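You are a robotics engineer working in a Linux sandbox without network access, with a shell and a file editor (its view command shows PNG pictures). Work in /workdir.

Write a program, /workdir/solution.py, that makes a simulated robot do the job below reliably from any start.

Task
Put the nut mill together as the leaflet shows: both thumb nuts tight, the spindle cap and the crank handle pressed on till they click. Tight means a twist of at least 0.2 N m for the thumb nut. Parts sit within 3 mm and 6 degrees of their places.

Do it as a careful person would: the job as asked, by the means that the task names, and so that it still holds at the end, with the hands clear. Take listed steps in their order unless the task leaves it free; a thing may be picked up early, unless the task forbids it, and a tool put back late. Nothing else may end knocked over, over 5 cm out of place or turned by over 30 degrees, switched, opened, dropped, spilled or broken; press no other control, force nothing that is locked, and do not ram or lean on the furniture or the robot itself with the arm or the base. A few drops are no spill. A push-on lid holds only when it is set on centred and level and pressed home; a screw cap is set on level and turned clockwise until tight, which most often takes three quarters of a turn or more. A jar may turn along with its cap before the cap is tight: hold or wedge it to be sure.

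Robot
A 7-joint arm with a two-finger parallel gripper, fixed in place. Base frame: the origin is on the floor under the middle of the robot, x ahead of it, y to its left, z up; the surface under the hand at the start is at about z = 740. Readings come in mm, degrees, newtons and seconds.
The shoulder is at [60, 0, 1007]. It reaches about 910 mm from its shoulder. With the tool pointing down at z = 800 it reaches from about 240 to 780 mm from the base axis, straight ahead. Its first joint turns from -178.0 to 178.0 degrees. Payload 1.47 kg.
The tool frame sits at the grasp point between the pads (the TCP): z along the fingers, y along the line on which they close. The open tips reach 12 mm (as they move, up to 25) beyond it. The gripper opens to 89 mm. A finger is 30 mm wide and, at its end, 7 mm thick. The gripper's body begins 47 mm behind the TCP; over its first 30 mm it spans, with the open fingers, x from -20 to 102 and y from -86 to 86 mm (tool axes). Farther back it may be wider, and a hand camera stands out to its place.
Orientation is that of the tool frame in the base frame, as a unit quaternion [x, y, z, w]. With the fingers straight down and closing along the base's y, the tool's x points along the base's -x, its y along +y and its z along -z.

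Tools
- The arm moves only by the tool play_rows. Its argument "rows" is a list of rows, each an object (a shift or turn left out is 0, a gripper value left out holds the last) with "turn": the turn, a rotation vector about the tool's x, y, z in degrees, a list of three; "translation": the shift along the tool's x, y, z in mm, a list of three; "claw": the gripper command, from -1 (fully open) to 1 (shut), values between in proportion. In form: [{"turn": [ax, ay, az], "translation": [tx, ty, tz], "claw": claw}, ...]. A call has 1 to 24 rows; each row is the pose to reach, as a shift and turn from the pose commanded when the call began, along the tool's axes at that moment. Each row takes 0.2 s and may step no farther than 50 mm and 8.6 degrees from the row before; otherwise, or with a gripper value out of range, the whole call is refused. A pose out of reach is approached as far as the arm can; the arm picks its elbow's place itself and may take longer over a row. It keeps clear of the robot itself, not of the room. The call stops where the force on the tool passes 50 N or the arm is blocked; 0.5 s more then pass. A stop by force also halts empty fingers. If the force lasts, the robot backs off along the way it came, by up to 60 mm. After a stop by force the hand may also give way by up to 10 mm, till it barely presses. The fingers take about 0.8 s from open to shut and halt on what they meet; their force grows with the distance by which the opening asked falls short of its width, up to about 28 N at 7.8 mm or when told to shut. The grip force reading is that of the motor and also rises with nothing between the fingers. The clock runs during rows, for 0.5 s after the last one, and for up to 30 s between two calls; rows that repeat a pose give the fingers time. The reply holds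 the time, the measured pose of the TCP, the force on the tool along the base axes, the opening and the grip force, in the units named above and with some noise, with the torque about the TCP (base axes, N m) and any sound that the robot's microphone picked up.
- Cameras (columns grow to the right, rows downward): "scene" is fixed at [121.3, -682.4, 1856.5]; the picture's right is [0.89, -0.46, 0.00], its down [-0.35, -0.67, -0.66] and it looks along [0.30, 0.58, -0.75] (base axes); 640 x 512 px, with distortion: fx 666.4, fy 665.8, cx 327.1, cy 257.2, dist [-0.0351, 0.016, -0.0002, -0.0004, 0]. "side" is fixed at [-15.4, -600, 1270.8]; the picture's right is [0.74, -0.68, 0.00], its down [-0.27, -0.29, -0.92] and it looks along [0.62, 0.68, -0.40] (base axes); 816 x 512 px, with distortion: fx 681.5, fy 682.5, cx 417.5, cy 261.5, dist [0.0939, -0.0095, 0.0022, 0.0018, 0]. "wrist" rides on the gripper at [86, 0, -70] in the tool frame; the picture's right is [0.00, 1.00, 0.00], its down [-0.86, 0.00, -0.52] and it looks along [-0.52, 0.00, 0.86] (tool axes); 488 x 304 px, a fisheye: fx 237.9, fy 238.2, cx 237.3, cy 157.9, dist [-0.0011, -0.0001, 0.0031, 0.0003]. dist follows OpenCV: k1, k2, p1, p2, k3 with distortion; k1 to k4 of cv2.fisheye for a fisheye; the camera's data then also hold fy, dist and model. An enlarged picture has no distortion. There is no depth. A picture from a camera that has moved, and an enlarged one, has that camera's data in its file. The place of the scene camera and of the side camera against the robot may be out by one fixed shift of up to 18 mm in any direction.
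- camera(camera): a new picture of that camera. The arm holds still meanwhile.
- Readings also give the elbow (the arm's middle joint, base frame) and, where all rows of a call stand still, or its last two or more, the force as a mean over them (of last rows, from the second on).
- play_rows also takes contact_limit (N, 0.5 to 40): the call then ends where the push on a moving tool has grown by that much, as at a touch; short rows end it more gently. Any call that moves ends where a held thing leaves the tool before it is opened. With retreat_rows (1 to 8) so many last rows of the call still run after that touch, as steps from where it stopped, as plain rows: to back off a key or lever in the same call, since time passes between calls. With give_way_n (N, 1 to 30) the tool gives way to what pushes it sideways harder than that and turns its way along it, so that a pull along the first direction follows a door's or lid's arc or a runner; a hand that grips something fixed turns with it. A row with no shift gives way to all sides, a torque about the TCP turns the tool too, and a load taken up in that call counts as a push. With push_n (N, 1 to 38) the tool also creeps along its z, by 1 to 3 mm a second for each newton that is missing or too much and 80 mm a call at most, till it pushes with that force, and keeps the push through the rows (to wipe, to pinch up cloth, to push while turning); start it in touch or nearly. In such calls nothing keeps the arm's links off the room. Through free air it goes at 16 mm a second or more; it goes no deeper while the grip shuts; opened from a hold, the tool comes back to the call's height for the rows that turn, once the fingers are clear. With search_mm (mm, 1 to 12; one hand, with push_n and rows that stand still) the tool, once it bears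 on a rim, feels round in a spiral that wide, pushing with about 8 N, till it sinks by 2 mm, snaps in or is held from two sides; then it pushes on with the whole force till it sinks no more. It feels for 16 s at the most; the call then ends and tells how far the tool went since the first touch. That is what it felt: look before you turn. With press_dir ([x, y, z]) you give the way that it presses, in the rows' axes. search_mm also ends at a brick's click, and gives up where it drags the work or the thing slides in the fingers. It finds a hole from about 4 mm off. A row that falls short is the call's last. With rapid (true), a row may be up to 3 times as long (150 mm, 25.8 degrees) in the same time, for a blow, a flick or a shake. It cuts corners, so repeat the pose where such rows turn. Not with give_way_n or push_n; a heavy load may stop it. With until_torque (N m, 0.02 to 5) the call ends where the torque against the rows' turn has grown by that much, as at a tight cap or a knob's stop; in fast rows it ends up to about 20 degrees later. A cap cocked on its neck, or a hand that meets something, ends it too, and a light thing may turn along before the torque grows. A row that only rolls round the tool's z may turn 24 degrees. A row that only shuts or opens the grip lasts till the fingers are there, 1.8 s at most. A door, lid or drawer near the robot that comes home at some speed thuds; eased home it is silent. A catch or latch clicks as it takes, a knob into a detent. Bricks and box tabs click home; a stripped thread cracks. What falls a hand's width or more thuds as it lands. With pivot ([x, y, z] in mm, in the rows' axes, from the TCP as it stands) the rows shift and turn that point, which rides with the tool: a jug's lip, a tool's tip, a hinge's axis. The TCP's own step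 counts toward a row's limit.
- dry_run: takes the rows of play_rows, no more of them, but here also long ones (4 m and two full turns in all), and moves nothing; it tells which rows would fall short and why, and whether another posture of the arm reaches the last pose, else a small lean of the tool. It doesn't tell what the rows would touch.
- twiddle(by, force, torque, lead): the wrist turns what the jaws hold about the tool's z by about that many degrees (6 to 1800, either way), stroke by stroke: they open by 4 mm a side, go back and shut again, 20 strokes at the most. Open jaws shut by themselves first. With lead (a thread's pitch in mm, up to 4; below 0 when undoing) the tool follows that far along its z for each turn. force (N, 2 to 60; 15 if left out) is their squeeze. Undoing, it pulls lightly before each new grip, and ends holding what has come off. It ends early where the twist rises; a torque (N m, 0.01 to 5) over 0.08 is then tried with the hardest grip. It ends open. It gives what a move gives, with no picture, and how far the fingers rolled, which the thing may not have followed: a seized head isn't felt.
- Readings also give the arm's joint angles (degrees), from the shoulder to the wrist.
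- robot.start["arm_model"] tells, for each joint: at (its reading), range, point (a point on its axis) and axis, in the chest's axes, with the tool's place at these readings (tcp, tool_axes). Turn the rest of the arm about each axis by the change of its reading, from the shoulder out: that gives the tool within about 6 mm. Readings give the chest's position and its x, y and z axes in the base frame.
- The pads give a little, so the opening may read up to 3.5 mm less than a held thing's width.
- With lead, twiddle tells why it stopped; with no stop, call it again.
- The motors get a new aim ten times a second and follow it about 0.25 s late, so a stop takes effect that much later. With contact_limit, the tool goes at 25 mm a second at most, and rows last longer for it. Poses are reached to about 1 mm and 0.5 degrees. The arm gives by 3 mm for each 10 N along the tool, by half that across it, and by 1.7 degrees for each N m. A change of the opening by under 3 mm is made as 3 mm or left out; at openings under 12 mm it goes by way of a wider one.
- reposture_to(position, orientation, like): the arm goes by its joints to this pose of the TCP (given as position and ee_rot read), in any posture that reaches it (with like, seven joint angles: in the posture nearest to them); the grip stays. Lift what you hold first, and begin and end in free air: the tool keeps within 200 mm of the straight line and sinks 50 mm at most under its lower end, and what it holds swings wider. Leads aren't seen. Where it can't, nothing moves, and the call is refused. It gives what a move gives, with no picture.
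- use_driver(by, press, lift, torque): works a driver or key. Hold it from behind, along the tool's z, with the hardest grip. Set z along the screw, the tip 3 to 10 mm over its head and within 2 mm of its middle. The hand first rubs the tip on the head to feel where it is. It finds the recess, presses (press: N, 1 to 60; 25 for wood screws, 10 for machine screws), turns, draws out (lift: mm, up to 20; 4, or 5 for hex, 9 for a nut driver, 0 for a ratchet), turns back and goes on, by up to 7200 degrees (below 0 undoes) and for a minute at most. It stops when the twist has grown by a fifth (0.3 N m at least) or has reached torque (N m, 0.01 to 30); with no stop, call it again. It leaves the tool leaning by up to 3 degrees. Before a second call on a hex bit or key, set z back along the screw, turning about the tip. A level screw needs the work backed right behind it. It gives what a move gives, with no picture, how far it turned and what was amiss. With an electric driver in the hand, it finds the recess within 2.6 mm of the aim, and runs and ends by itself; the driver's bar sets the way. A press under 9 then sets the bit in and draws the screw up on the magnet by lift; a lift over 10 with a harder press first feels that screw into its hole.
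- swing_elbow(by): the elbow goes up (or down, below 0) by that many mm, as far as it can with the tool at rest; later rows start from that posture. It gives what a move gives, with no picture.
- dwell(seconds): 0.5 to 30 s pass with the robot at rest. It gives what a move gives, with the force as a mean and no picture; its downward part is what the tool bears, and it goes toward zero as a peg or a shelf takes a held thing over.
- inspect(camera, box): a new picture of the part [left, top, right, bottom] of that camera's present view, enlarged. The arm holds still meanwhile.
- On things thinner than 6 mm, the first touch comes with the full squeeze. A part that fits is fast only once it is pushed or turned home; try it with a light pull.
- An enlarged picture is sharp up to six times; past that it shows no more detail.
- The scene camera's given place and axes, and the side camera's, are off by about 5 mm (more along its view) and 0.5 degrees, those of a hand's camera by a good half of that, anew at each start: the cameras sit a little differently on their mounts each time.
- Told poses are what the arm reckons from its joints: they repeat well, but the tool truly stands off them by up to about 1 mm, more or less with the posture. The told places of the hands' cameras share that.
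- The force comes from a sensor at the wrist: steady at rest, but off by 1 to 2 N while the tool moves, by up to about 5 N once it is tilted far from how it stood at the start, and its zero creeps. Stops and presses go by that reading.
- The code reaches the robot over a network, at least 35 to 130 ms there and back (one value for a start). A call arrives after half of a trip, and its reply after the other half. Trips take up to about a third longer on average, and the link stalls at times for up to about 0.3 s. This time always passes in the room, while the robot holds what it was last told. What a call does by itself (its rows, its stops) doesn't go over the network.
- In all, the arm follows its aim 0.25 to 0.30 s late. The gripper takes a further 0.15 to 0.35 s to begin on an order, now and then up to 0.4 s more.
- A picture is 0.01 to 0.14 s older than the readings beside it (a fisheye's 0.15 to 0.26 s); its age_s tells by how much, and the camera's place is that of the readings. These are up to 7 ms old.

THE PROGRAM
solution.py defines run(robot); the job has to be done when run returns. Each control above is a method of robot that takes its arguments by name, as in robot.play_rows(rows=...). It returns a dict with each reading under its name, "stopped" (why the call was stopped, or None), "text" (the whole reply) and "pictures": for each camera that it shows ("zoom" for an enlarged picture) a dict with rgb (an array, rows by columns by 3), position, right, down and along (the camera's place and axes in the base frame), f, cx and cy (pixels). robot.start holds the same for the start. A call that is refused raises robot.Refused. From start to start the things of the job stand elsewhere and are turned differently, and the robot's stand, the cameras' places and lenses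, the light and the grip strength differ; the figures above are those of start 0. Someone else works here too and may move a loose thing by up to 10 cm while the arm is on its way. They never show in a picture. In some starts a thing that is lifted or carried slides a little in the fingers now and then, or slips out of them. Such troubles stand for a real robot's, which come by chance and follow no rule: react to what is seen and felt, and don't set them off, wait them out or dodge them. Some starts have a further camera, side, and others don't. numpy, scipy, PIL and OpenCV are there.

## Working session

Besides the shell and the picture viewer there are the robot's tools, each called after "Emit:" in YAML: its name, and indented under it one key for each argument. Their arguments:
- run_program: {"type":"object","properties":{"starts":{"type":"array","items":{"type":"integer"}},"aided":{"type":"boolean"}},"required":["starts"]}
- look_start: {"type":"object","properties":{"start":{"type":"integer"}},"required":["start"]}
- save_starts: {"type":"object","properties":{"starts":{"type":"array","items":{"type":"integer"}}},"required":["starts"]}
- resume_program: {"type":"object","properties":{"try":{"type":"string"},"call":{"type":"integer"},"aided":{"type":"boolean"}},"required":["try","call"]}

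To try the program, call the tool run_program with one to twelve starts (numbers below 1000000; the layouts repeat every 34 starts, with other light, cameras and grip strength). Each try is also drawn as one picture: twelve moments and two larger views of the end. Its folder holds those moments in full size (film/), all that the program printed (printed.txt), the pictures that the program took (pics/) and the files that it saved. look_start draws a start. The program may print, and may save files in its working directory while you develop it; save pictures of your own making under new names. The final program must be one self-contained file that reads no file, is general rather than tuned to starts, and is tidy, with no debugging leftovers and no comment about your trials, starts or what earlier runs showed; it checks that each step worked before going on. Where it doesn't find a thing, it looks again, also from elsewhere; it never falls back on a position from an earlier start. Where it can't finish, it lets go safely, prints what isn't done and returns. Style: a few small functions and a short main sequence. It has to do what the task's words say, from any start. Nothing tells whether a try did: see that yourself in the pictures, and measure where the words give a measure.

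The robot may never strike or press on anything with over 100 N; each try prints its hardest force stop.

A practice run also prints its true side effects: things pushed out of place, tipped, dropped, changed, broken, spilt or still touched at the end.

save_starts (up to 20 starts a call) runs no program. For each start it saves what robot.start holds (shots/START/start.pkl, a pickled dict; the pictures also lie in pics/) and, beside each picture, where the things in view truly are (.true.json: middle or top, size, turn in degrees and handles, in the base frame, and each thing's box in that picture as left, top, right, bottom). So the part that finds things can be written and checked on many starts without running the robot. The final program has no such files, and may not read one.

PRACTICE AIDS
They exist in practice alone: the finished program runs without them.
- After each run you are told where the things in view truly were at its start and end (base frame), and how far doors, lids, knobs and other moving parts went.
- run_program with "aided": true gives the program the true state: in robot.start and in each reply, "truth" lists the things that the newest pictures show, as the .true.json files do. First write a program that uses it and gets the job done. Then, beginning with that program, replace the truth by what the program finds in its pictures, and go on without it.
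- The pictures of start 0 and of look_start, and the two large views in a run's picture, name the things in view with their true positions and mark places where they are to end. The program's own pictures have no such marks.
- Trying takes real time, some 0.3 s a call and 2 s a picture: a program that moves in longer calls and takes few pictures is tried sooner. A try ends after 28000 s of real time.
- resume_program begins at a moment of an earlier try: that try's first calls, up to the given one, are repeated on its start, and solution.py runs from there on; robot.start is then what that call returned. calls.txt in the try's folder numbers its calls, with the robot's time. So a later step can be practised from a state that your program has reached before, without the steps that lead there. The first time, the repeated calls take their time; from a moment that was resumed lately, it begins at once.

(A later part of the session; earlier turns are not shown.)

View /workdir/runs/017_start15/film.png

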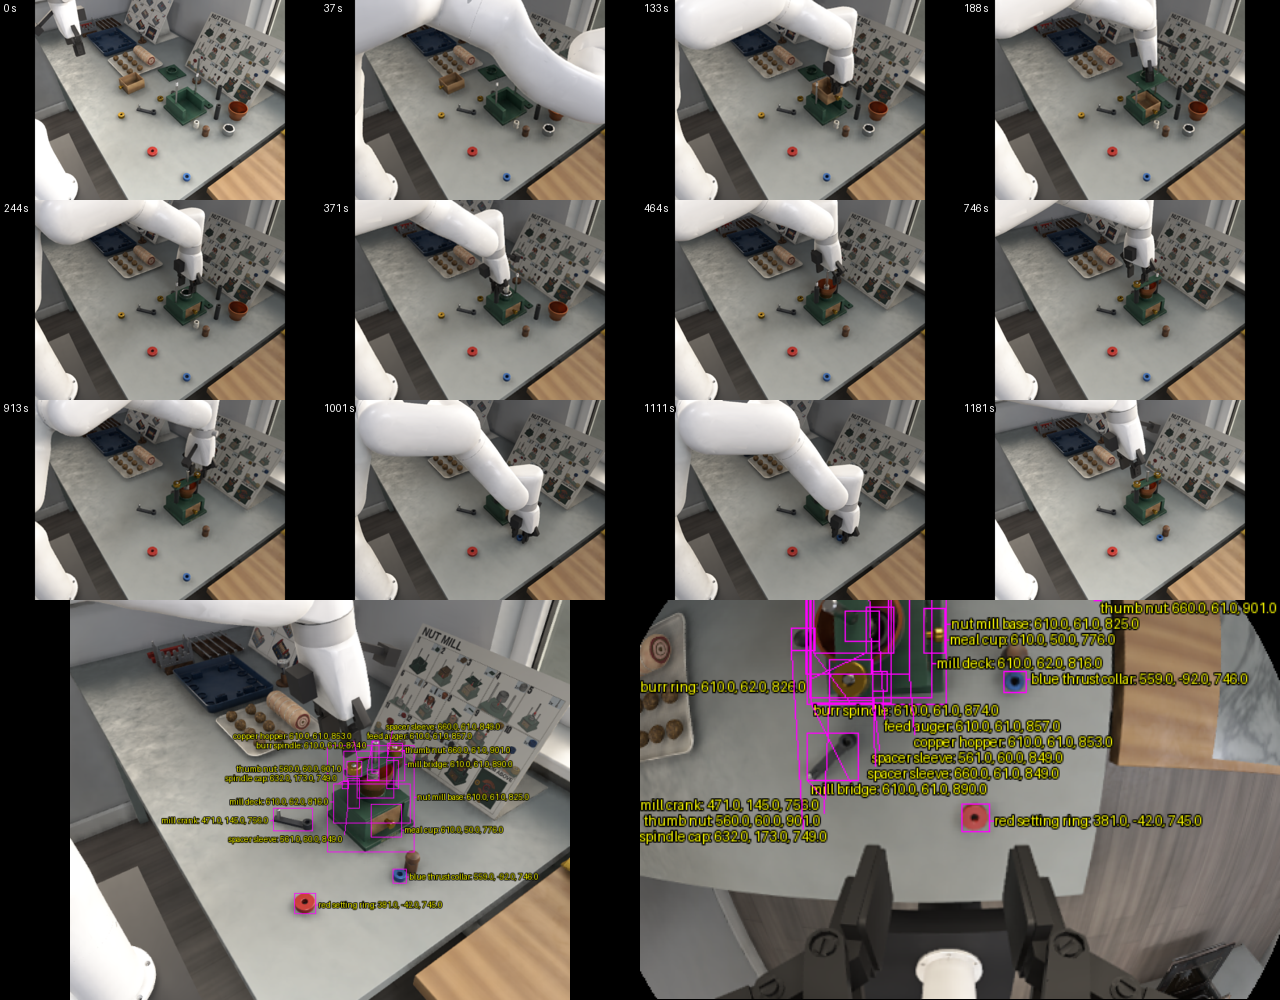

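```bash
cd /workdir; ls; wc -l src/*.py dev/*.py; cat src/a_geom.py src/b_shapes.py
```

```text
dev
pics
runs
shots
solution.py
src
start0
   184 src/a_geom.py
    99 src/b_shapes.py
   163 src/c_fit.py
   146 src/d_hand.py
   141 src/e_find.py
   133 src/f_plan.py
   177 src/g_bench.py
   222 src/h_work.py
    54 dev/common.py
    87 dev/dv.py
    47 dev/lib0.py
    84 dev/m_exp1.py
    91 dev/m_exp2.py
    11 dev/m_full.py
    12 dev/m_grip.py
    12 dev/m_survey.py
    11 dev/m_tip.py
    23 dev/meas0.py
    31 dev/meas1.py
    27 dev/meas2.py
    12 dev/meas3.py
    30 dev/meas4.py
    27 dev/meas5.py
    11 dev/mont.py
     6 dev/sub.py
    11 dev/t_cal.py
    10 dev/t_crops.py
    18 dev/t_find.py
    16 dev/t_hand.py
    26 dev/t_plan.py
    24 dev/t_slide.py
    10 dev/t_stat.py
    15 dev/t_x.py
    33 dev/t_y.py
  2004 total
"""Puts the nut mill together, guided by edge models of its parts in the wrist camera."""
import collections
import contextlib
import functools
import itertools

import cv2
import numpy as np
from scipy.spatial import ConvexHull
from scipy.spatial.transform import Rotation

TABLE = 740.0
UP = np.array([0.0, 0.0, 1.0])


# ---------------------------------------------------------------- poses (4 x 4; mm, degrees)

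def frame(position=(0, 0, 0), turn=(0, 0, 0)):
    pose = np.eye(4)
    pose[:3, :3] = Rotation.from_rotvec(turn, degrees=True).as_matrix()
    pose[:3, 3] = position
    return pose


def flat(x=0.0, y=0.0, z=0.0, yaw=0.0):
    return frame((x, y, z), (0, 0, yaw))


def above(pose, height):
    return frame(height * UP) @ pose


def inv(pose):
    return np.linalg.inv(pose)


def apply(pose, points):
    return np.asarray(points, float) @ pose[:3, :3].T + pose[:3, 3]


def turn_of(pose):
    return Rotation.from_matrix(pose[:3, :3]).as_rotvec(degrees=True)


def yaw_of(pose):
    return np.degrees(np.arctan2(pose[1, 0], pose[0, 0]))


def tilt_of(pose):
    return np.degrees(np.arccos(np.clip(pose[2, 2], -1, 1)))


def bearing(point):
    return np.degrees(np.arctan2(point[1], point[0]))


def wrap(angle, period=360):
    return (angle + period / 2) % period - period / 2


def norm(vectors):
    return np.linalg.norm(vectors, axis=-1)


def hand_pose(position, heading, lean=0.0):
    """Fingers down, camera side towards heading and raised by lean."""
    return flat(*position, heading) @ frame(turn=(0, -lean, 0)) @ frame(turn=(180, 0, 0))


# ---------------------------------------------------------------- shapes

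class Shape:
    """Convex pieces that hide and obstruct, with the edges and outlines that a camera sees of them."""

    def __init__(self):
        self.hulls, self.cones = [], []
        self.edges = np.zeros((0, 6))
        self.skin = np.zeros((0, 3))
        self.tags = []  # dev

    def line(self, a, b):
        a, b = np.array(a, float), np.array(b, float)
        n = max(2, int(norm(b - a) / 2.5))
        points = a + np.outer((np.arange(n) + 0.5) / n, b - a)
        self.edges = np.r_[self.edges, np.c_[points, np.tile((b - a) / norm(b - a), (n, 1))]]
        self.tags += [('line', tuple(a.tolist()), tuple(b.tolist()))] * n  # dev
        return self

    def circle(self, radius, z, x=0.0, y=0.0):
        angle = np.linspace(0, 2 * np.pi, int(np.clip(4 * radius, 20, 80)), endpoint=False)
        c, s, o = np.cos(angle), np.sin(angle), 0 * angle
        self.edges = np.r_[self.edges, np.c_[x + radius * c, y + radius * s, z + o, -s, c, o]]
        self.tags += [('circle', radius, z, x, y)] * len(c)  # dev
        return self

    def solid(self, corners):
        self.hulls.append(np.unique(ConvexHull(corners).equations.round(5), axis=0))
        return self

    def lump(self, corners):
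        """A convex piece whose edges are not looked for."""
        for a, b in itertools.combinations(np.array(corners, float), 2):
            self.skin = np.r_[self.skin, np.linspace(a, b, int(norm(b - a) / 25) + 2)]
        return self.solid(corners)

    def box(self, xs, ys, zs, drawn=True):
        corners = np.array(list(itertools.product(xs, ys, zs)), float)
        for a, b in itertools.combinations(corners, 2):
            if np.count_nonzero(a != b) == 1:
                self.skin = np.r_[self.skin, np.linspace(a, b, int(norm(b - a) / 5) + 2)]
                if drawn:
                    self.line(a, b)
        return self.solid(corners)

    def lathe(self, profile, x=0.0, y=0.0):
        """A convex body of revolution from (radius, z) pairs."""
        angle = np.linspace(0, 2 * np.pi, 16, endpoint=False)

        def ring(r, z):
            return np.c_[x + r * np.cos(angle), y + r * np.sin(angle), z + 0 * angle]

        for low, high in zip(profile, profile[1:]):
            if high[1] - low[1] > 3:
                self.cones.append((x, y, *low, *high))
            for r, z in np.linspace(low, high, int((high[1] - low[1]) / 6) + 2):
                self.skin = np.r_[self.skin, ring(r, z)[::1 if r > 7 else 4]]
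        return self.solid(np.concatenate([ring(*p) for p in profile]))

    def turned(self, profile, x=0.0, y=0.0):
        for radius, z in profile:
            self.circle(radius, z, x, y)
        return self.lathe(profile, x, y)

    def tube(self, radius, height, bore, chamfer=0.8):
        self.circle(bore, height - chamfer).circle(bore + chamfer, height)
        return self.turned([(radius, 0.5), (radius, height - chamfer), (radius - chamfer, height)])

    def add(self, other, pose):
        """Joins an upright shape on."""
        self.hulls += [planes @ inv(pose) for planes in other.hulls]
        self.edges = np.r_[self.edges, np.c_[apply(pose, other.edges[:, :3]), other.edges[:, 3:] @ pose[:3, :3].T]]
        self.skin = np.r_[self.skin, apply(pose, other.skin)]
        self.tags += other.tags  # dev
        for x, y, r0, z0, r1, z1 in other.cones:
            x, y, rise = apply(pose, (x, y, 0))
            self.cones.append((x, y, r0, z0 + rise, r1, z1 + rise))
        return self

    @property
    def top(self):
        return self.skin[:, 2].max()

    def outline(self, eye):
        """Edge points with tangents, including the flanks of round pieces as seen from eye."""
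        rows = [self.edges]
        self.cone_tags = []  # dev
        for x, y, r0, z0, r1, z1 in self.cones:
            slope = (r1 - r0) / (z1 - z0)
            cosine = (r0 + slope * (eye[2] - z0)) / (np.hypot(eye[0] - x, eye[1] - y) + 1e-9)
            for side in (-1, 1) if abs(cosine) < 0.9 else ():
                angle = np.arctan2(eye[1] - y, eye[0] - x) + side * np.arccos(cosine)
                along = np.array([slope * np.cos(angle), slope * np.sin(angle), 1])
                foot = np.array([x + r0 * np.cos(angle), y + r0 * np.sin(angle), z0])
                n = int(np.clip((z1 - z0) / 1.5, 3, 30))
                points = foot + np.outer((np.arange(n) + 0.5) / n * (z1 - z0), along)
                rows.append(np.c_[points, np.tile(along / norm(along), (n, 1))])
                self.cone_tags += [('cone', x, y, r0, z0, r1, z1)] * n  # dev
        return np.concatenate(rows)

    def hides(self, points, eye, margin):
        """Which points lie behind the shape, grown by margin, as seen from eye."""
        hidden = np.zeros(len(points), bool)
        for planes in self.hulls:
            start = points @ planes[:, :3].T + planes[:, 3] - margin
            rate = (eye - points) @ planes[:, :3].T + 1e-9
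            cross = -start / rate
            enter = np.where(rate < 0, cross, 0).max(1).clip(0)
            hidden |= enter < np.where(rate > 0, cross, 1).min(1).clip(None, 1)
        return hidden

    def distance(self, points):
        return np.min([(points @ h[:, :3].T + h[:, 3]).max(1) for h in self.hulls], 0)


def tip_reach(opening):
    """How far the finger tips stand beyond the TCP."""
    return np.sqrt(55 ** 2 - (opening / 2 - 9.5) ** 2) - 29.5


@functools.lru_cache(None)
def gripper_shape(opening, with_camera=True):
    shape, tip, pad = Shape(), tip_reach(opening), opening / 2
    knuckle = (53 + 0.73 * pad, tip - 66 - 0.3 * pad)
    for side in (-1, 1):
        for half, outline in (
                (16, [(pad, tip), (pad + 7.5, tip), (pad + 7.5, tip - 40), (pad, tip - 40)]),
                (9, [(pad + 7, tip - 8), (pad + 14, tip - 8), (pad + 14, tip - 40), (pad + 7, tip - 40)]),
                (16, [(pad + 2, tip - 39), (pad + 17, tip - 39), (pad + 17, tip - 50), (min(12, pad + 2), -50), (38, -50)]),
                (9, [(pad + 17, tip - 42), (pad + 34, tip - 60), knuckle, (knuckle[0], knuckle[1] - 12), (45, -98), (38, -50)])):
            shape.lump([(x, side * y, z) for x in (-half, half) for y, z in outline])
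    shape.lump([(x * half, y, z) for half, z in ((22, -47), (38, -140), (38, -230)) for x in (-1, 1) for y in (-51, 51)])
    if with_camera:
        shape.box((-57, -30), (-17, 17), (-121, -79), False).box((74, 111), (-15, 15), (-104, -64), False)
        shape.lump([(x, y, z) for x, z in ((35, -130), (35, -112), (85, -85), (85, -100)) for y in (-6, 6)])
    return shape


def leaflet_shape():
    shape, slope = Shape(), np.array([0, 0.5, 0.866])
    for up in (4, 12.5, 100, 188):
        shape.line(up * slope - (201, 0, 0), up * slope + (201, 0, 0))
    for x in (-210.5, -201, -120.8, -40.3, 40.3, 120.8, 201, 210.5):
        shape.line(12 * slope + (x, 0, 0), 188 * slope + (x, 0, 0))
    shape.skin = np.array([up * slope + (x, 0, 0) for x in (-211, 211) for up in range(0, 311, 10)])
    return shape.solid(np.r_[shape.skin, [(-211, 155, 0), (211, 155, 0)]])


STUD, STUD_TOP, WALL_TOP, FLOOR = 50.0, 170.0, 64.0, 10.0


def base_shape():
    shape = Shape().box((-66, 66), (-66, 66), (0, FLOOR)).box((-42, 42), (46.6, 57.3), (FLOOR, WALL_TOP))
    for side in (-1, 1):
        shape.box((side * 42, side * 58), (-52, 57.3), (FLOOR, WALL_TOP))
        shape.turned([(3.9, WALL_TOP), (3.9, STUD_TOP - 1.4), (2.9, STUD_TOP)], side * STUD)
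    return shape


def cup_shape():
    shape = Shape().box((-40, 40), (-46, 46), (0, 48)).box((-9, 9), (-68, -46), (16, 32), False)
    corners = [(-36, -42, 48), (36, -42, 48), (36, 42, 48), (-36, 42, 48)]
    for a, b in zip(corners, corners[1:] + corners[:1]):
        shape.line(a, b)
    return shape


def deck_shape():
    shape = Shape().box((-58, 58), (-52, 52), (0, 6)).circle(4.8, 6, -STUD).circle(4.8, 6, STUD)
    return shape.circle(22.4, 20.2).circle(23.3, 21).turned([(27, 6), (27, 20.2), (26.2, 21)])


def bridge_shape():
    return Shape().box((-64, 64), (-14, 14), (0, 8)).circle(5.6, 8).circle(4.8, 8, -STUD).circle(4.8, 8, STUD)


PIN, IN_STAND = 64.0, 7.0


def crank_shape():
    shape = Shape().tube(10.5, 15, 5.4).box((10, 76), (-6.5, 6.5), (0, 7))
    return shape.turned([(3.9, 7), (3.9, 32), (2.9, 33)], PIN)


def spindle_shape():
    shape = Shape().lathe([(4, 0), (4, 6)]).turned([(14.5, 6), (14.5, 10), (8, 34)])
    return shape.turned([(5, 34), (5, 130.5), (3.5, 132)])


def tip_shape(radius, face, chamfer):
    return Shape().circle(radius, -chamfer).circle(face, 0).lathe([(radius, -20), (radius, -chamfer), (face, 0)])


SHAPES = {
    "base": base_shape(), "cup": cup_shape(), "deck": deck_shape(), "bridge": bridge_shape(),
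    "leaflet": leaflet_shape(), "crank": crank_shape(), "spindle": spindle_shape(),
    "stand": Shape().turned([(22, 0), (22, 13)]).add(spindle_shape(), flat(z=IN_STAND)),
    "empty stand": Shape().turned([(22, 0), (22, 13)]),
    "knob": Shape().lathe([(3.5, 0), (3.5, 11)]).turned([(3.5, 11), (8, 15), (8, 21.5)]),
    "stud tip": tip_shape(3.9, 2.9, 1.4), "spindle tip": tip_shape(5, 3.5, 1.5), "pin tip": tip_shape(3.9, 2.9, 1.1),
    "burr ring": Shape().tube(22, 28, 16, 1.2),
    "auger": Shape().circle(5.5, 31.2).circle(6.3, 32).turned([(9.4, 1), (9.5, 32)]),
    "hopper": Shape().circle(34.8, 52).turned([(26, 0), (26, 18)]).turned([(26, 18), (36, 38), (38, 52)]),
    "sleeve": Shape().tube(9.4, 74, 4.5),
    "nut": Shape().tube(13.4, 14, 4.3),
    "collar": Shape().tube(12, 12, 5.4),
    "red ring": Shape().tube(18, 11, 5.4),
    "cap": Shape().circle(11, 8.7).turned([(11, 0), (11, 13.5)]).lathe([(11, 13.5), (3, 18)]),
    "handle": Shape().turned([(12.3, 0.5), (12.3, 26.1)]).circle(13.8, 32.5).circle(11.9, 39.7)
                     .lathe([(12, 27), (13.8, 32.5), (11.9, 39.7)]).lathe([(11.9, 39.7), (4, 43)]),
}
SYMMETRY = {"base": 360, "cup": 360, "crank": 360, "leaflet": 360, "deck": 180, "bridge": 180}
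```

```bash
cd /workdir; cat src/c_fit.py src/d_hand.py
```

```text
# ---------------------------------------------------------------- measuring in pictures

class Thing:
    def __init__(self, kind, pose, shape=None):
        self.kind, self.pose, self.shape = kind, pose, shape or SHAPES[kind]

    @property
    def place(self):
        return self.pose[:3, 3]


def camera_pose(picture):
    pose = np.eye(4)
    axes = np.array([picture["right"], picture["down"], picture["along"]]).T
    pose[:3, :3] = Rotation.from_matrix(axes).as_matrix()
    pose[:3, 3] = picture["position"]
    return pose


def edge_field(image, blur):
    """Edge direction as a doubled angle, of length near 1 on any clear edge."""
    gx, gy = (cv2.Sobel(image, -1, *order, scale=1 / 8) for order in ((1, 0), (0, 1)))
    xx, yy, xy = (cv2.transform(product, np.ones((1, 3))) for product in (gx * gx, gy * gy, gx * gy))
    field = np.dstack([xx - yy, 2 * xy]) / (xx + yy + 0.035 ** 2)[..., None]
    return cv2.GaussianBlur(field, (0, 0), blur)


def sample(image, pixels):
    grid = pixels.reshape(len(pixels), -1, 2).astype(np.float32)
    values = cv2.remap(image, grid, None, cv2.INTER_LINEAR, borderMode=cv2.BORDER_REPLICATE)
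    return values.reshape(*pixels.shape[:-1], -1)


class View:
    """An enlarged wrist picture. mount is the camera's pose on the tool, shared by all views."""

    def __init__(self, picture, tool, mount, opening):
        self.tool, self.mount, self.fingers = tool, mount, gripper_shape(round(opening), False)
        self.focal, self.centre = picture["f"], np.array([picture["cx"], picture["cy"]])
        self.image = cv2.GaussianBlur(np.log(picture["rgb"].astype(np.float32) + 20), (0, 0), 0.75)

    @property
    def camera(self):
        return self.tool @ self.mount

    def pixels(self, points):
        local = cv2.transform(np.reshape(points, (-1, 1, 3)), inv(self.camera)[:3]).reshape(np.shape(points))
        scale = self.focal / local[..., 2].clip(1)
        return np.stack([local[..., 0] * scale + self.centre[0], local[..., 1] * scale + self.centre[1]], -1)

    def scale(self, point):
        """Pixels per mm at that point."""
        return self.focal / max(apply(inv(self.camera), point)[2], 1)

    def inside(self, pixels):
        u, v = pixels[..., 0], pixels[..., 1]
        return (u > 3) & (v > 3) & (u < self.image.shape[1] - 4) & (v < self.image.shape[0] - 4)

    def sees(self, points, others=()):
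        seen = self.inside(self.pixels(points))
        for shape, pose in [(self.fingers, self.tool)] + [(t.shape, t.pose) for t in others]:
            back = inv(pose)
            seen[seen] = ~shape.hides(apply(back, points[seen]), apply(back, self.camera[:3, 3]), 1.0)
        return seen

    def edges(self, thing, others=()):
        """The thing's visible edge points and tangents, in its own frame."""
        eye = apply(inv(thing.pose), self.camera[:3, 3])
        rows = thing.shape.outline(eye)
        tags = np.array(thing.shape.tags + thing.shape.cone_tags + [None], object)[:-1]  # dev
        keep = ~thing.shape.hides(rows[:, :3], eye, -0.25) & self.sees(apply(thing.pose, rows[:, :3]), [t for t in others if t is not thing])
        self.tags = tags[keep]  # dev
        return rows[keep]

    def normals(self, pose, rows):
        pixels = self.pixels(apply(pose, rows[:, :3]))
        along = self.pixels(apply(pose, rows[:, :3] + 0.1 * rows[:, 3:])) - pixels
        return pixels, along[:, ::-1] * (1, -1) / (norm(along)[:, None] + 1e-9)

    def gaps(self, pixels, normals, reach):
        """Signed distance along each normal to the best picture edge within reach, and its weight."""
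        steps = np.arange(-np.ceil(reach) - 1.5, np.ceil(reach) + 2, 0.5)
        line = pixels[:, None] + steps[:, None] * normals[:, None]
        along = (normals[:, ::-1] * (1, -1))[:, None]
        profile = sum(sample(self.image, line + k * along) for k in (-1.5, 0, 1.5)) / 3
        slope = norm(profile[:, 2:] - profile[:, :-2])
        left, mid, right = slope[:, :-2], slope[:, 1:-1], slope[:, 2:]
        offsets = steps[2:-2] + 0.25 * (left - right) / np.minimum(left + right - 2 * mid, -1e-9)
        worth = (mid >= left) * (mid > right) * mid ** 2 / (mid ** 2 + 0.03 ** 2)
        pick = np.arange(len(pixels)), (worth * mid ** 0.3 * np.exp(-(steps[2:-2] / reach) ** 2)).argmax(1)
        return offsets[pick] * (worth[pick] > 0), worth[pick]


def twist_rows(points, directions):
    """How a shift and turn (degrees) of the points moves them along the directions."""
    return np.c_[directions, np.radians(np.cross(points, directions))]


ON_TABLE = (30, 30, 1e-3, 1e-4, 1e-4, 30)


def refine(things, views, others=(), slack=ON_TABLE, reaches=(2, 1.2, 0.8, 0.5, 0.4), calibrate=False, pivot=np.eye(4)):
    """Fits the things' poses, and if asked the camera mount, to the picture edges.

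    slack is how far each shift and turn of the pivot is expected to be off. Returns the share of edge points met."""
    spread = np.r_[(5, 5, 5, 1, 1, 1) if calibrate else [1e-5] * 6, np.tile(slack, len(things))]
    total = np.zeros(len(spread))
    for reach in reaches:
        matrix, vector, met, seen = np.diag(spread ** -2.0), -total * spread ** -2.0, 0, 0
        for view, (k, thing) in itertools.product(views, enumerate(things)):
            rows = view.edges(thing, others)
            if len(rows) < 8:
                continue
            pixels, normals = view.normals(thing.pose, rows)
            width = max(reach * view.scale(thing.place), 1.5)
            gaps, worth = view.gaps(pixels, normals, width)
            into = inv(view.camera) @ thing.pose
            local = apply(into, rows[:, :3])
            pull = np.c_[normals, -(normals * local[:, :2]).sum(1) / local[:, 2]] * view.focal / local[:, 2:]
            slopes = np.zeros((len(rows), len(spread)))
            slopes[:, :6] = -twist_rows(local, pull)
            slopes[:, 6 * k + 6:6 * k + 12] = twist_rows(apply(inv(pivot), rows[:, :3]), pull @ (into @ pivot)[:3, :3])
            weight = worth / (1 + (2 * gaps / width) ** 2) / width ** 2
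            matrix += slopes.T @ (slopes * weight[:, None])
            vector += slopes.T @ (gaps * weight)
            met, seen = met + (worth * (abs(gaps) < width)).sum(), seen + len(rows)
        step = np.linalg.solve(matrix, vector)
        total += step
        views[0].mount[:] = views[0].mount @ frame(step[:3], step[3:6])
        for thing, change in zip(things, step[6:].reshape(-1, 6)):
            thing.pose = thing.pose @ pivot @ frame(change[:3], change[3:]) @ inv(pivot)
    return met / max(seen, 30)


def snap(thing, views, shifts, others=(), blur=1.0):
    """Moves the thing by the best of the shifts (poses in its own frame); returns how well its edges agree."""
    score, count = np.zeros(len(shifts)), 0
    for view in views:
        rows = view.edges(thing, others)
        rows = rows[::len(rows) // 250 + 1]
        if len(rows) < 8:
            continue
        poses = thing.pose @ shifts
        pixels = view.pixels(rows[:, :3] @ poses[:, :3, :3].transpose(0, 2, 1) + poses[:, None, :3, 3])
        (left, top), (right, bottom) = (np.maximum(p, 0).astype(int) for p in (pixels.min((0, 1)) - 12, pixels.max((0, 1)) + 12))
        shrink = np.clip(1.2 / (blur * view.scale(thing.place)), 0.1, 1)
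        small = cv2.resize(view.image[top:bottom, left:right], None, fx=shrink, fy=shrink, interpolation=cv2.INTER_AREA)
        found = sample(edge_field(cv2.GaussianBlur(small, (0, 0), 0.75 - shrink / 2), 0.8), (pixels - (left, top) + 0.5) * shrink - 0.5)
        nx, ny = view.normals(thing.pose, rows)[1].T
        score += found[..., 0] @ (nx * nx - ny * ny) + found[..., 1] @ (2 * nx * ny)
        count += len(rows)
    if count:
        thing.pose = thing.pose @ shifts[score.argmax()]
    return score.max() / max(count, 30 * len(views), 30)


def shift_grid(reach, step, yaws=(0,)):
    line = np.arange(-reach, reach + step / 2, step)
    shifts = np.repeat([flat(yaw=yaw) for yaw in yaws], len(line) ** 2, 0)
    shifts[:, :2, 3] = np.tile(list(itertools.product(line, line)), (len(yaws), 1))
    return shifts


# ---------------------------------------------------------------- the arm

SHOTS = []  # dev
class Mishap(Exception):
    """Something did not go as planned."""


def require(fact, otherwise):
    if not fact:
        raise Mishap(otherwise)


class Hand:
    """Moves the tool to poses in the base frame and takes pictures with the wrist camera."""

    def __init__(self, robot):
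        self.robot, self.load, self.held, self.clicked = robot, None, None, False
        self.read(robot.start)
        self.aim = self.pose
        self.lens = robot.start["pictures"]["wrist"]
        self.mount = inv(self.pose) @ camera_pose(self.lens)

    def read(self, reply):
        self.reply = reply
        self.pose = frame(reply["position"], Rotation.from_quat(reply["ee_rot"]).as_rotvec(degrees=True))
        self.opening, self.joints = reply["gripper_width"], reply["joint angles"]
        self.force = np.array(reply.get("mean force", reply["contact_force"]))
        self.clicked |= "snap" in reply["text"]
        if self.load:
            self.load.pose = self.pose @ self.held
        if extra(self): log("      >", [x[:150] for x in extra(self)], self.force, self.opening)  # dev
        return reply["stopped"]

    def follow(self, poses, opening=None, **options):
        """Plays the poses as rows; returns why the arm stopped, if it did."""
        for first in range(0, len(poses), 24):
            steps = inv(self.aim) @ np.array(poses[first:first + 24])
            rows = [{"translation": s[:3, 3].tolist(), "turn": turn_of(s).tolist()} for s in steps]
            if opening is not None:
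                rows[0]["claw"] = float(np.clip(1 - opening / 44.5, -1, 1))
            stopped = self.read(self.robot.play_rows(rows=rows, **options))
            self.aim = self.pose if stopped else self.aim @ steps[-1]
            if self.load and self.opening < self.least:
                self.load = None
                raise Mishap("the part has slipped out of the fingers")
            if stopped:
                return stopped
        return None

    def travel(self, poses, opening=None):
        """A move through free air that ends at rest."""
        stopped = self.follow(poses + poses[-1:] * 2, opening)
        require(not stopped, stopped)

    def line(self, goal, step=30, opening=None):
        self.travel(straight(self.aim, goal, step), opening)

    def rise(self, height):
        """Goes up until the TCP is that high over the table, gently at first."""
        total = TABLE + height - self.aim[2, 3]
        if total > 1:
            heights = [h for h in (6, 14, 24, 38) if h < total] + list(np.arange(total, 38, -30)[::-1])
            self.travel([raised(self.aim, h) for h in heights or [total]])

    def swing(self, goal, opening=None):
        """Goes round the arm's column, and keeps the wrist off the end of its travel."""
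        start, end = polar(self.aim), polar(goal)
        start[3] += 360 * round((-self.joints[6] - start[3]) / 360)
        change = abs(end - start)
        n = int(max(np.hypot(norm(change[1:3]), np.radians(change[0]) * max(start[1], end[1])) / 40,
                    norm([abs((end - start)[[0, 3]].sum()), change[4]]) / 7.5)) + 1
        poses = [hand_pose(apply(flat(yaw=azimuth), (radius, 0, z)), azimuth + roll, lean)
                 for azimuth, radius, z, roll, lean in np.linspace(start, end, n + 1)]
        self.travel(straight(self.aim, poses[0]) + poses[1:] + straight(poses[-1], goal), opening)

    def feel(self, goal, step, limit):
        """Goes straight towards the goal; tells whether something stopped the tool."""
        stopped = self.follow(straight(self.aim, goal, step), contact_limit=limit)
        self.follow([self.aim] * 2)
        log("      feel", bool(stopped), "left", (self.pose - goal)[:3, 3], "f", self.force, self.opening)  # dev
        return bool(stopped)

    def grasp(self, thing, grip):
        """Shuts the fingers, which centres the thing between them."""
        self.follow([self.aim], 0)
        log("   grasped", self.opening, self.force)  # dev
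        require(abs(self.opening - grip.width) < 3, f"the {thing.kind} is not in the fingers")
        held = inv(self.pose) @ thing.pose
        self.load, self.held, self.least = thing, frame((0, -(held @ grip.tool)[1, 3], 0)) @ held, grip.width / 2
        self.clicked, self.taken_from = False, thing.pose
        self.pads = flat(*apply(grip.tool, (0, 0, tip_reach(grip.width) - 6)), polar(grip.tool)[[0, 3]].sum())

    def release(self):
        self.load = None
        self.follow([self.aim], open_for(self.opening))

    def twiddle(self, **how):
        """Turns the load, which stays where it is; returns why the turning stopped, if it did."""
        self.load = None
        stopped = self.read(self.robot.twiddle(**how))
        self.aim = self.pose
        return stopped

    def bring(self, pose):
        """The tool pose that puts the load at that pose."""
        return pose @ inv(self.held)

    def untwist(self, goal):
        """Takes the goal pose in the arm's plain posture, elbow up."""
        azimuth, _, _, roll, _ = polar(goal)
        self.read(self.robot.reposture_to(position=goal[:3, 3].tolist(), like=[azimuth, -5, 0, 105, 0, 70, -roll],
                                          orientation=Rotation.from_matrix(goal[:3, :3]).as_quat().tolist()))
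        self.aim = goal

    def twisted(self):
        """Whether the elbow has drifted out of the plane between shoulder and tool."""
        return abs(apply(flat(yaw=-bearing(self.pose[:3, 3])), self.reply["elbow"])[1]) > 45

    def picture(self, box):
        picture = self.robot.inspect(camera="wrist", box=[int(v) for v in box])["pictures"]["zoom"]
        SHOTS.append((self.pose, self.opening))  # dev
        return View(picture, self.pose, self.mount, self.opening)

    def look(self, thing, margin):
        """An enlarged picture of the thing and margin mm around it."""
        local = apply(inv(self.pose @ self.mount) @ thing.pose, thing.shape.skin)
        off_axis = norm(local[:, :2]) + 1e-9
        pixels = local[:, :2] * (np.arctan2(off_axis, local[:, 2]) / off_axis * self.lens["f"])[:, None]
        pixels += self.lens["cx"], self.lens["cy"]
        pad = max(margin * self.lens["f"] / norm(local).min(), 12)
        size = np.array(self.lens["rgb"].shape[1::-1])
        return self.picture([*np.clip(pixels.min(0) - pad, 0, size - 40), *np.clip(pixels.max(0) + pad, 40, size)])


def straight(start, goal, step=30):
    shift, turn = goal[:3, 3] - start[:3, 3], turn_of(inv(start) @ goal)
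    n = int(max(norm(shift) / step, norm(turn) / 8)) + 1
    return [frame(shift * k / n) @ start @ frame(turn=turn * k / n) for k in range(1, n + 1)]


def polar(pose):
    """Azimuth, radius, height, roll against the arm's plane and lean of a tool pose."""
    azimuth, heading = bearing(pose[:3, 3]), bearing(pose[:3, 1]) + 90
    return np.array([azimuth, norm(pose[:2, 3]), pose[2, 3], wrap(heading - azimuth), np.degrees(np.arcsin(pose[2, 0]))])
```

```bash
cd /workdir; cat src/e_find.py src/f_plan.py
```

```text
# ---------------------------------------------------------------- finding the parts

CELL = 2.0
# Brightness, redness and blueness against the table, as logarithms; the most telling shapes come first.
COLOURS = {
    "base": (-0.5, -0.22, -0.1), "cup": (-0.41, 0.19, -0.24), "deck": (-0.32, -0.22, -0.1),
    "hopper": (-1.0, 0.44, -0.28), "bridge": (-0.4, -0.23, -0.12), "red ring": (-0.7, 0.8, -0.04),
    "nut": (-0.25, 0.23, -0.8), "collar": (-0.3, -0.35, 0.37), "burr ring": (-0.22, 0, 0),
    "stand": (-0.24, 0.02, 0), "sleeve": (-0.83, 0, 0), "auger": (0.13, 0.02, -0.03), "crank": (-0.57, 0, 0.04),
    "handle": (-0.48, 0.22, -0.15), "cap": (-0.72, 0, 0),
}


class Chart:
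    """Picture edges gathered on level planes. Only edges that really lie in a plane add up on it."""

    def __init__(self, views):
        self.views = views
        self.cells = np.stack(np.meshgrid(np.arange(180, 980, CELL), np.arange(-700, 700, CELL)), -1)
        self.plane = functools.lru_cache(14)(self.gather)

    def gather(self, z):
        points = np.dstack([self.cells, np.full(self.cells.shape[:2], TABLE + z)])
        total, count = np.zeros(self.cells.shape, np.float32), np.zeros(self.cells.shape[:2], np.float32)
        for view in self.views:
            rows, columns = np.nonzero(view.inside(view.pixels(points[::8, ::8])))
            if len(rows):
                part = tuple(slice(max(8 * k.min() - 8, 0), 8 * k.max() + 8) for k in (rows, columns))
                pixels = view.pixels(cv2.resize(points[part], None, fx=2, fy=2))
                field = edge_field(sample(view.image, pixels), 0.9) * view.inside(pixels)[..., None]
                total[part] += cv2.resize(field, None, fx=0.5, fy=0.5, interpolation=cv2.INTER_AREA)
                count[part] += view.inside(pixels[::2, ::2])
        return np.pad(total / np.maximum(count, 1)[..., None], ((128, 128), (128, 128), (0, 0))).transpose(2, 0, 1).copy()

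    def match(self, rows):
        height, width = self.cells.shape[:2]
        score = np.zeros((height, width), np.float32)
        for x, y, z, tx, ty, _ in rows:
            i, j = round(y / CELL) + 128, round(x / CELL) + 128
            field = self.plane(2 * round(z / 2))[:, i:i + height, j:j + width]
            score += cv2.addWeighted(field[0], ty * ty - tx * tx, field[1], -2 * tx * ty, 0)
        return score / len(rows)

    def candidates(self, model, yaws, count):
        """The poses, turned about the vertical and shifted, at which the model's level edges are met best."""
        rest = inv(flat(*model.place[:2], TABLE, yaw_of(model.pose))) @ model.pose
        eye = apply(inv(rest), 1e4 * UP)
        rows = model.shape.outline(eye)
        rows = rows[~model.shape.hides(rows[:, :3], eye, -0.25)]
        rows = np.c_[apply(rest, rows[:, :3]), rows[:, 3:] @ rest[:3, :3].T]
        rows = rows[(abs(rows[:, 5]) < 0.3) & ((rows[:, 2] > 3) | (model.kind == "cap"))]
        rows = rows[::len(rows) // 90 + 1]
        best, turn = np.full(self.cells.shape[:2], -1.0), np.zeros(self.cells.shape[:2])
        for yaw in yaws:
            score = self.match(apply(flat(yaw=yaw), rows.reshape(-1, 2, 3)).reshape(-1, 6))
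            turn[score > best], best = yaw, np.maximum(best, score)
        if model.kind == "leaflet":
            best[norm(self.cells) < 550] = -1
        for _ in range(count):
            peak = np.unravel_index(best.argmax(), best.shape)
            yield Thing(model.kind, flat(*self.cells[peak], TABLE, turn[peak]) @ rest, model.shape)
            best[norm(self.cells - self.cells[peak]) < 14] = -1


def showing(thing, views):
    return [view for view in views if view.inside(view.pixels(thing.place + min(thing.shape.top, 40) / 2 * UP))]


def colour_gap(thing, views):
    """By how much the colour of the thing's lower part is wrong for its kind."""
    skin = apply(thing.pose, thing.shape.skin)
    skin = skin[skin[:, 2] < TABLE + 65]
    middle, tints = (skin.min(0) + skin.max(0)) / 2, []
    around = middle + (skin - middle) * (1 + 24 / norm(skin - middle)[:, None])
    around[:, 2] = TABLE
    for view in views:
        own, table = (np.median(sample(view.image, view.pixels(p)), 0) for p in (middle + 0.8 * (skin - middle), around))
        red, green, blue = own - table
        tints.append((green, red - green, blue - green))
    known = np.array(COLOURS[thing.kind])
    gap = np.median(tints, 0) - known
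    return max(0, abs(gap[0]) - 0.25) / 2 + max(0, norm(gap[1:]) - 0.06 - 0.25 * norm(known[1:]))


def overlaps(thing, other):
    def core_in(a, b):
        core = 0.6 * a.shape.skin + 0.4 * a.shape.skin.mean(0)
        return b.shape.distance(apply(inv(b.pose) @ a.pose, core)).min() < 0

    return norm(thing.place - other.place) < 300 and (core_in(thing, other) or core_in(other, thing))


def turn_to_knob(cup, views):
    """A cup looks the same from both ends but for its knob."""
    poses = [cup.pose, cup.pose @ flat(yaw=180)]
    knobs = [Thing("knob", pose @ frame((0, -46, 24), (90, 0, 0))) for pose in poses]
    body = Thing("cup", cup.pose, Shape().box((-40, 40), (-45, 45), (0, 48)))
    scores = [snap(knob, views, shift_grid(1, 1), [body]) for knob in knobs]
    log("knob", np.array(scores))  # dev
    cup.pose = poses[np.argmax(scores)]


def find(chart, model, known):
    """The thing in the chart that is most like the model and clear of the known things, or None."""
    turned = model.kind in SYMMETRY
    best, most = None, 0.36
    scores = []  # dev
    for thing in chart.candidates(model, np.arange(0, SYMMETRY.get(model.kind, 1), 4), 4 if turned else 16):
        views = showing(thing, chart.views)
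        if views and not any(overlaps(thing, other) for other in known):
            score = snap(thing, views, shift_grid(4, 1, range(-2, 3) if turned else [0]), known) - colour_gap(thing, views)
            scores.append(score)  # dev
            if score > most:
                best, most = thing, score
    log("find", model.kind, np.sort(scores)[::-1][:3], best and best.place, best and round(yaw_of(best.pose)))  # dev
    if best and best.kind == "cup":
        turn_to_knob(best, showing(best, chart.views))
    return best


def find_leaflet(chart):
    """Its ruled lines give its plane; sliding it along them gives its ends."""
    leaflet = next(chart.candidates(Thing("leaflet", flat(z=TABLE)), np.arange(-160, -40, 1.5), 1))
    snap(leaflet, chart.views, shift_grid(4, 1, (-1, -0.5, 0, 0.5, 1)))
    for _ in range(2):
        score = snap(leaflet, chart.views, np.array([flat(x) for x in range(-250, 251)]))
    log("leaflet", float(score), leaflet.place, yaw_of(leaflet.pose))  # dev
    return [leaflet] if score > 0.3 else []


def calibrate(base, around, views):
    """Fits the camera mount and the base. In views from all around, the mount's error averages out."""
    sightings = [Thing("base", base.pose) for _ in around]
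    for sighting, view in zip(sightings, around):
        snap(sighting, [view], shift_grid(24, 1.5, (-3, 0, 3)), blur=2)
    base.pose = flat(*np.mean([s.place for s in sightings], 0), yaw_of(base.pose))
    around[0].mount[:3, 3] += np.mean([(base.place - s.place) @ v.tool[:3, :3] for s, v in zip(sightings, around)], 0)
    snap(base, around, shift_grid(2, 1, np.arange(-4, 4.1)))
    return refine([base], around + showing(base, views), reaches=(3, 3, 2, 2, 1.2, 1.2, 0.8, 0.5, 0.5), calibrate=True)


# ---------------------------------------------------------------- choosing grips

# A hold: the part's width there, the finger tips' height, its place on the part, the step between headings.
Hold = collections.namedtuple("Hold", "width low x y turn", defaults=(0, 0, 15))
HOLDS = {
    "cup": [Hold(4, 36.5, 0, -44, 180), Hold(4, 30, 0, 44, 180)], "deck": [Hold(54, 8)], "burr ring": [Hold(44, 17)],
    "spindle": [Hold(10, 104)], "auger": [Hold(20, 17)], "sleeve": [Hold(19, 52)], "hopper": [Hold(76, 40)],
    "bridge": [Hold(28, 1.5, 0, 0, 180)], "nut": [Hold(27, 2)], "collar": [Hold(24, 2)],
    "red ring": [Hold(36, 1.5)], "crank": [Hold(21, 2, turn=180), Hold(13, 1.5, 32, 0, 180), Hold(21, 8)],
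    "cap": [Hold(22, 2)], "handle": [Hold(27, 12)],
}
DRAG_HOLDS = {"bridge": [Hold(28, 1.5, x, 0, 180) for x in (-48, 48, -56, 56)]}
Grip = collections.namedtuple("Grip", "cost width tool goal")
LEANS = (0, 8, 15, 22, 30, 38)
SHOULDER = np.array([60.0, 0.0, 1007.0])


def grip_pose(hold, heading, lean):
    """The tool's pose in the part's frame. A leaning finger holds the part near its lower corner."""
    inset = min(9, 25 * np.sin(np.radians(lean)))
    rise = (15 - inset) * np.sin(np.radians(lean))
    return hand_pose((hold.x, hold.y, hold.low + rise), heading, lean) @ frame((inset, 0, -tip_reach(hold.width)))


def open_for(width):
    return int(np.clip(width + 12, 20, 89))


def stretch(tool):
    """By how many mm the pose lies beyond the arm's easy reach."""
    flange = tool[:3, 3] - 247 * tool[:3, 2]
    outward = np.r_[flange[:2] - SHOULDER[:2], 0]
    outward -= tool[:3, 2] * (outward @ tool[:3, 2])
    return norm(flange - 76 * outward / norm(outward) - SHOULDER) - 640


def raised(tool, rise):
    """The pose lifted, and drawn in where the arm does not reach so high."""
    lifted = above(tool, rise)
    while stretch(lifted) > 0:
        lifted = frame(apply(flat(yaw=bearing(tool[:3, 3])), (-2, 0, 0))) @ lifted
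    return lifted


def clearance(tool, opening, obstacles):
    """The least room between the hand and the obstacles on its way down to the pose."""
    hand, room = gripper_shape(opening), 30.0
    near = [t for t in obstacles if t.kind == "leaflet" or norm(t.place[:2] - tool[:2, 3]) < 230]
    skin = np.concatenate([apply(t.pose, t.shape.skin) for t in near] + [np.zeros((1, 3))])
    for rise in (0, 12, 25, 45, 70, 100, 140):
        pose = raised(tool, rise)
        close = skin[(skin[:, 2] > pose[2, 3] - 55) & (norm(skin[:, :2] - pose[:2, 3]) < 150)]
        if len(close):
            room = min(room, hand.distance(apply(inv(pose), close)).min())
        for thing in near:
            if thing.kind == "leaflet":
                room = min(room, thing.shape.distance(apply(inv(thing.pose) @ pose, hand.skin)).min() - 4)
    return room


def pose_cost(tool, opening, obstacles):
    roll = abs(polar(tool)[3])
    if stretch(tool) > 0 or roll > 162:
        return np.inf
    room = clearance(tool, opening, obstacles)
    return np.inf if room < 1 else roll / 180 + 20 / room + max(0, stretch(tool) + 15) / 10


def plan_grip(part, goals, obstacles, leans=LEANS, holds=HOLDS):
    """The best grip that suits both where the part is and one of the goal poses, or None."""
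    best = Grip(40, None, None, None)
    for (rank, hold), lean in itertools.product(enumerate(holds.get(part.kind, ())), leans):
        handicap, opening = 3 * rank ** 0.5 + lean / 4, open_for(hold.width)
        if handicap + 1 > best.cost:
            continue
        tools = [grip_pose(hold, heading, lean) for heading in range(0, 360, hold.turn)]
        costs = [handicap + pose_cost(part.pose @ tool, opening, obstacles) for tool in tools]
        for k in np.argsort(costs)[:None if part.kind in SYMMETRY else 1]:
            for goal in goals if costs[k] + 0.6 < best.cost else ():
                cost = costs[k] + pose_cost(goal @ tools[k], opening, obstacles)
                if cost < best.cost:
                    best = Grip(cost, hold.width, tools[k], goal)
    return best if best.width else None


def turns_of(kind, pose):
    """The poses in which the part sits the same."""
    return [pose @ flat(yaw=yaw) for yaw in range(0, 360, SYMMETRY.get(kind, 15))]


def outside(area, points):
    return (points @ area.equations[:, :2].T + area.equations[:, 2]).max(-1)


def free_places(part, obstacles, area):
    """For each way that the part may be turned, the roomiest place for it within the area."""
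    cells = np.stack(np.meshgrid(np.arange(200, 900, 5.0), np.arange(-650, 650, 5.0)), -1)
    room = 18 - outside(area, cells)
    for thing, z in itertools.product(obstacles, (3, 45)):
        points = np.c_[cells.reshape(-1, 2), np.full(room.size, TABLE + z)]
        room = np.minimum(room, thing.shape.distance(apply(inv(thing.pose), points)).reshape(room.shape))
    places = []
    for yaw in range(0, min(360, 2 * SYMMETRY.get(part.kind, 15)), 30):
        outline = (apply(flat(yaw=yaw), part.shape.skin)[:, :2] / 5 + 20).round().astype(np.int32)
        free = cv2.erode(room.astype(np.float32), cv2.fillConvexPoly(np.zeros((41, 41), np.uint8), cv2.convexHull(outline), 1))
        worth = np.minimum(free, 40) - 0.2 * np.maximum(abs(norm(cells) - 550) - 120, 0) - 0.01 * norm(cells - part.place[:2])
        spot = np.unravel_index(np.where(free > 6, worth, -np.inf).argmax(), free.shape)
        if free[spot] > 6:
            places += turns_of(part.kind, flat(*cells[spot], TABLE, yaw)) if part.kind not in SYMMETRY else [flat(*cells[spot], TABLE, yaw)]
    return places


def plan_move(part, seats, obstacles, area):
    """A grip that takes the part to a free place from which it can go to its seat."""
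    places = free_places(part, obstacles, area)
    return plan_grip(part, [p for p in places if plan_grip(Thing(part.kind, p), seats, obstacles, (0,))], obstacles)


def plan_drag(part, seats, obstacles, area):
    """A grip, too weak to lift the part, that slides it a short way to where it can be held well."""
    for distance, heading in itertools.product((30, 45, 60, 80, 100), range(0, 360, 30)):
        shift = apply(flat(yaw=heading), (distance, 0, 0))
        moved, skin = Thing(part.kind, frame(shift) @ part.pose), apply(part.pose, part.shape.skin)
        passing = [Thing(t.kind, frame(-k * shift) @ t.pose, t.shape) for t in obstacles for k in np.linspace(0, 1, 6)]
        if (outside(area, (skin + shift)[:, :2]).max() < 18
                and min(t.shape.distance(apply(inv(t.pose), skin)).min() for t in passing) > 4
                and plan_grip(moved, seats, obstacles, LEANS[:2])):
            grip = plan_grip(part, [part.pose], passing, holds=DRAG_HOLDS)
            if grip:
                return grip._replace(goal=moved.pose)
    return None
```

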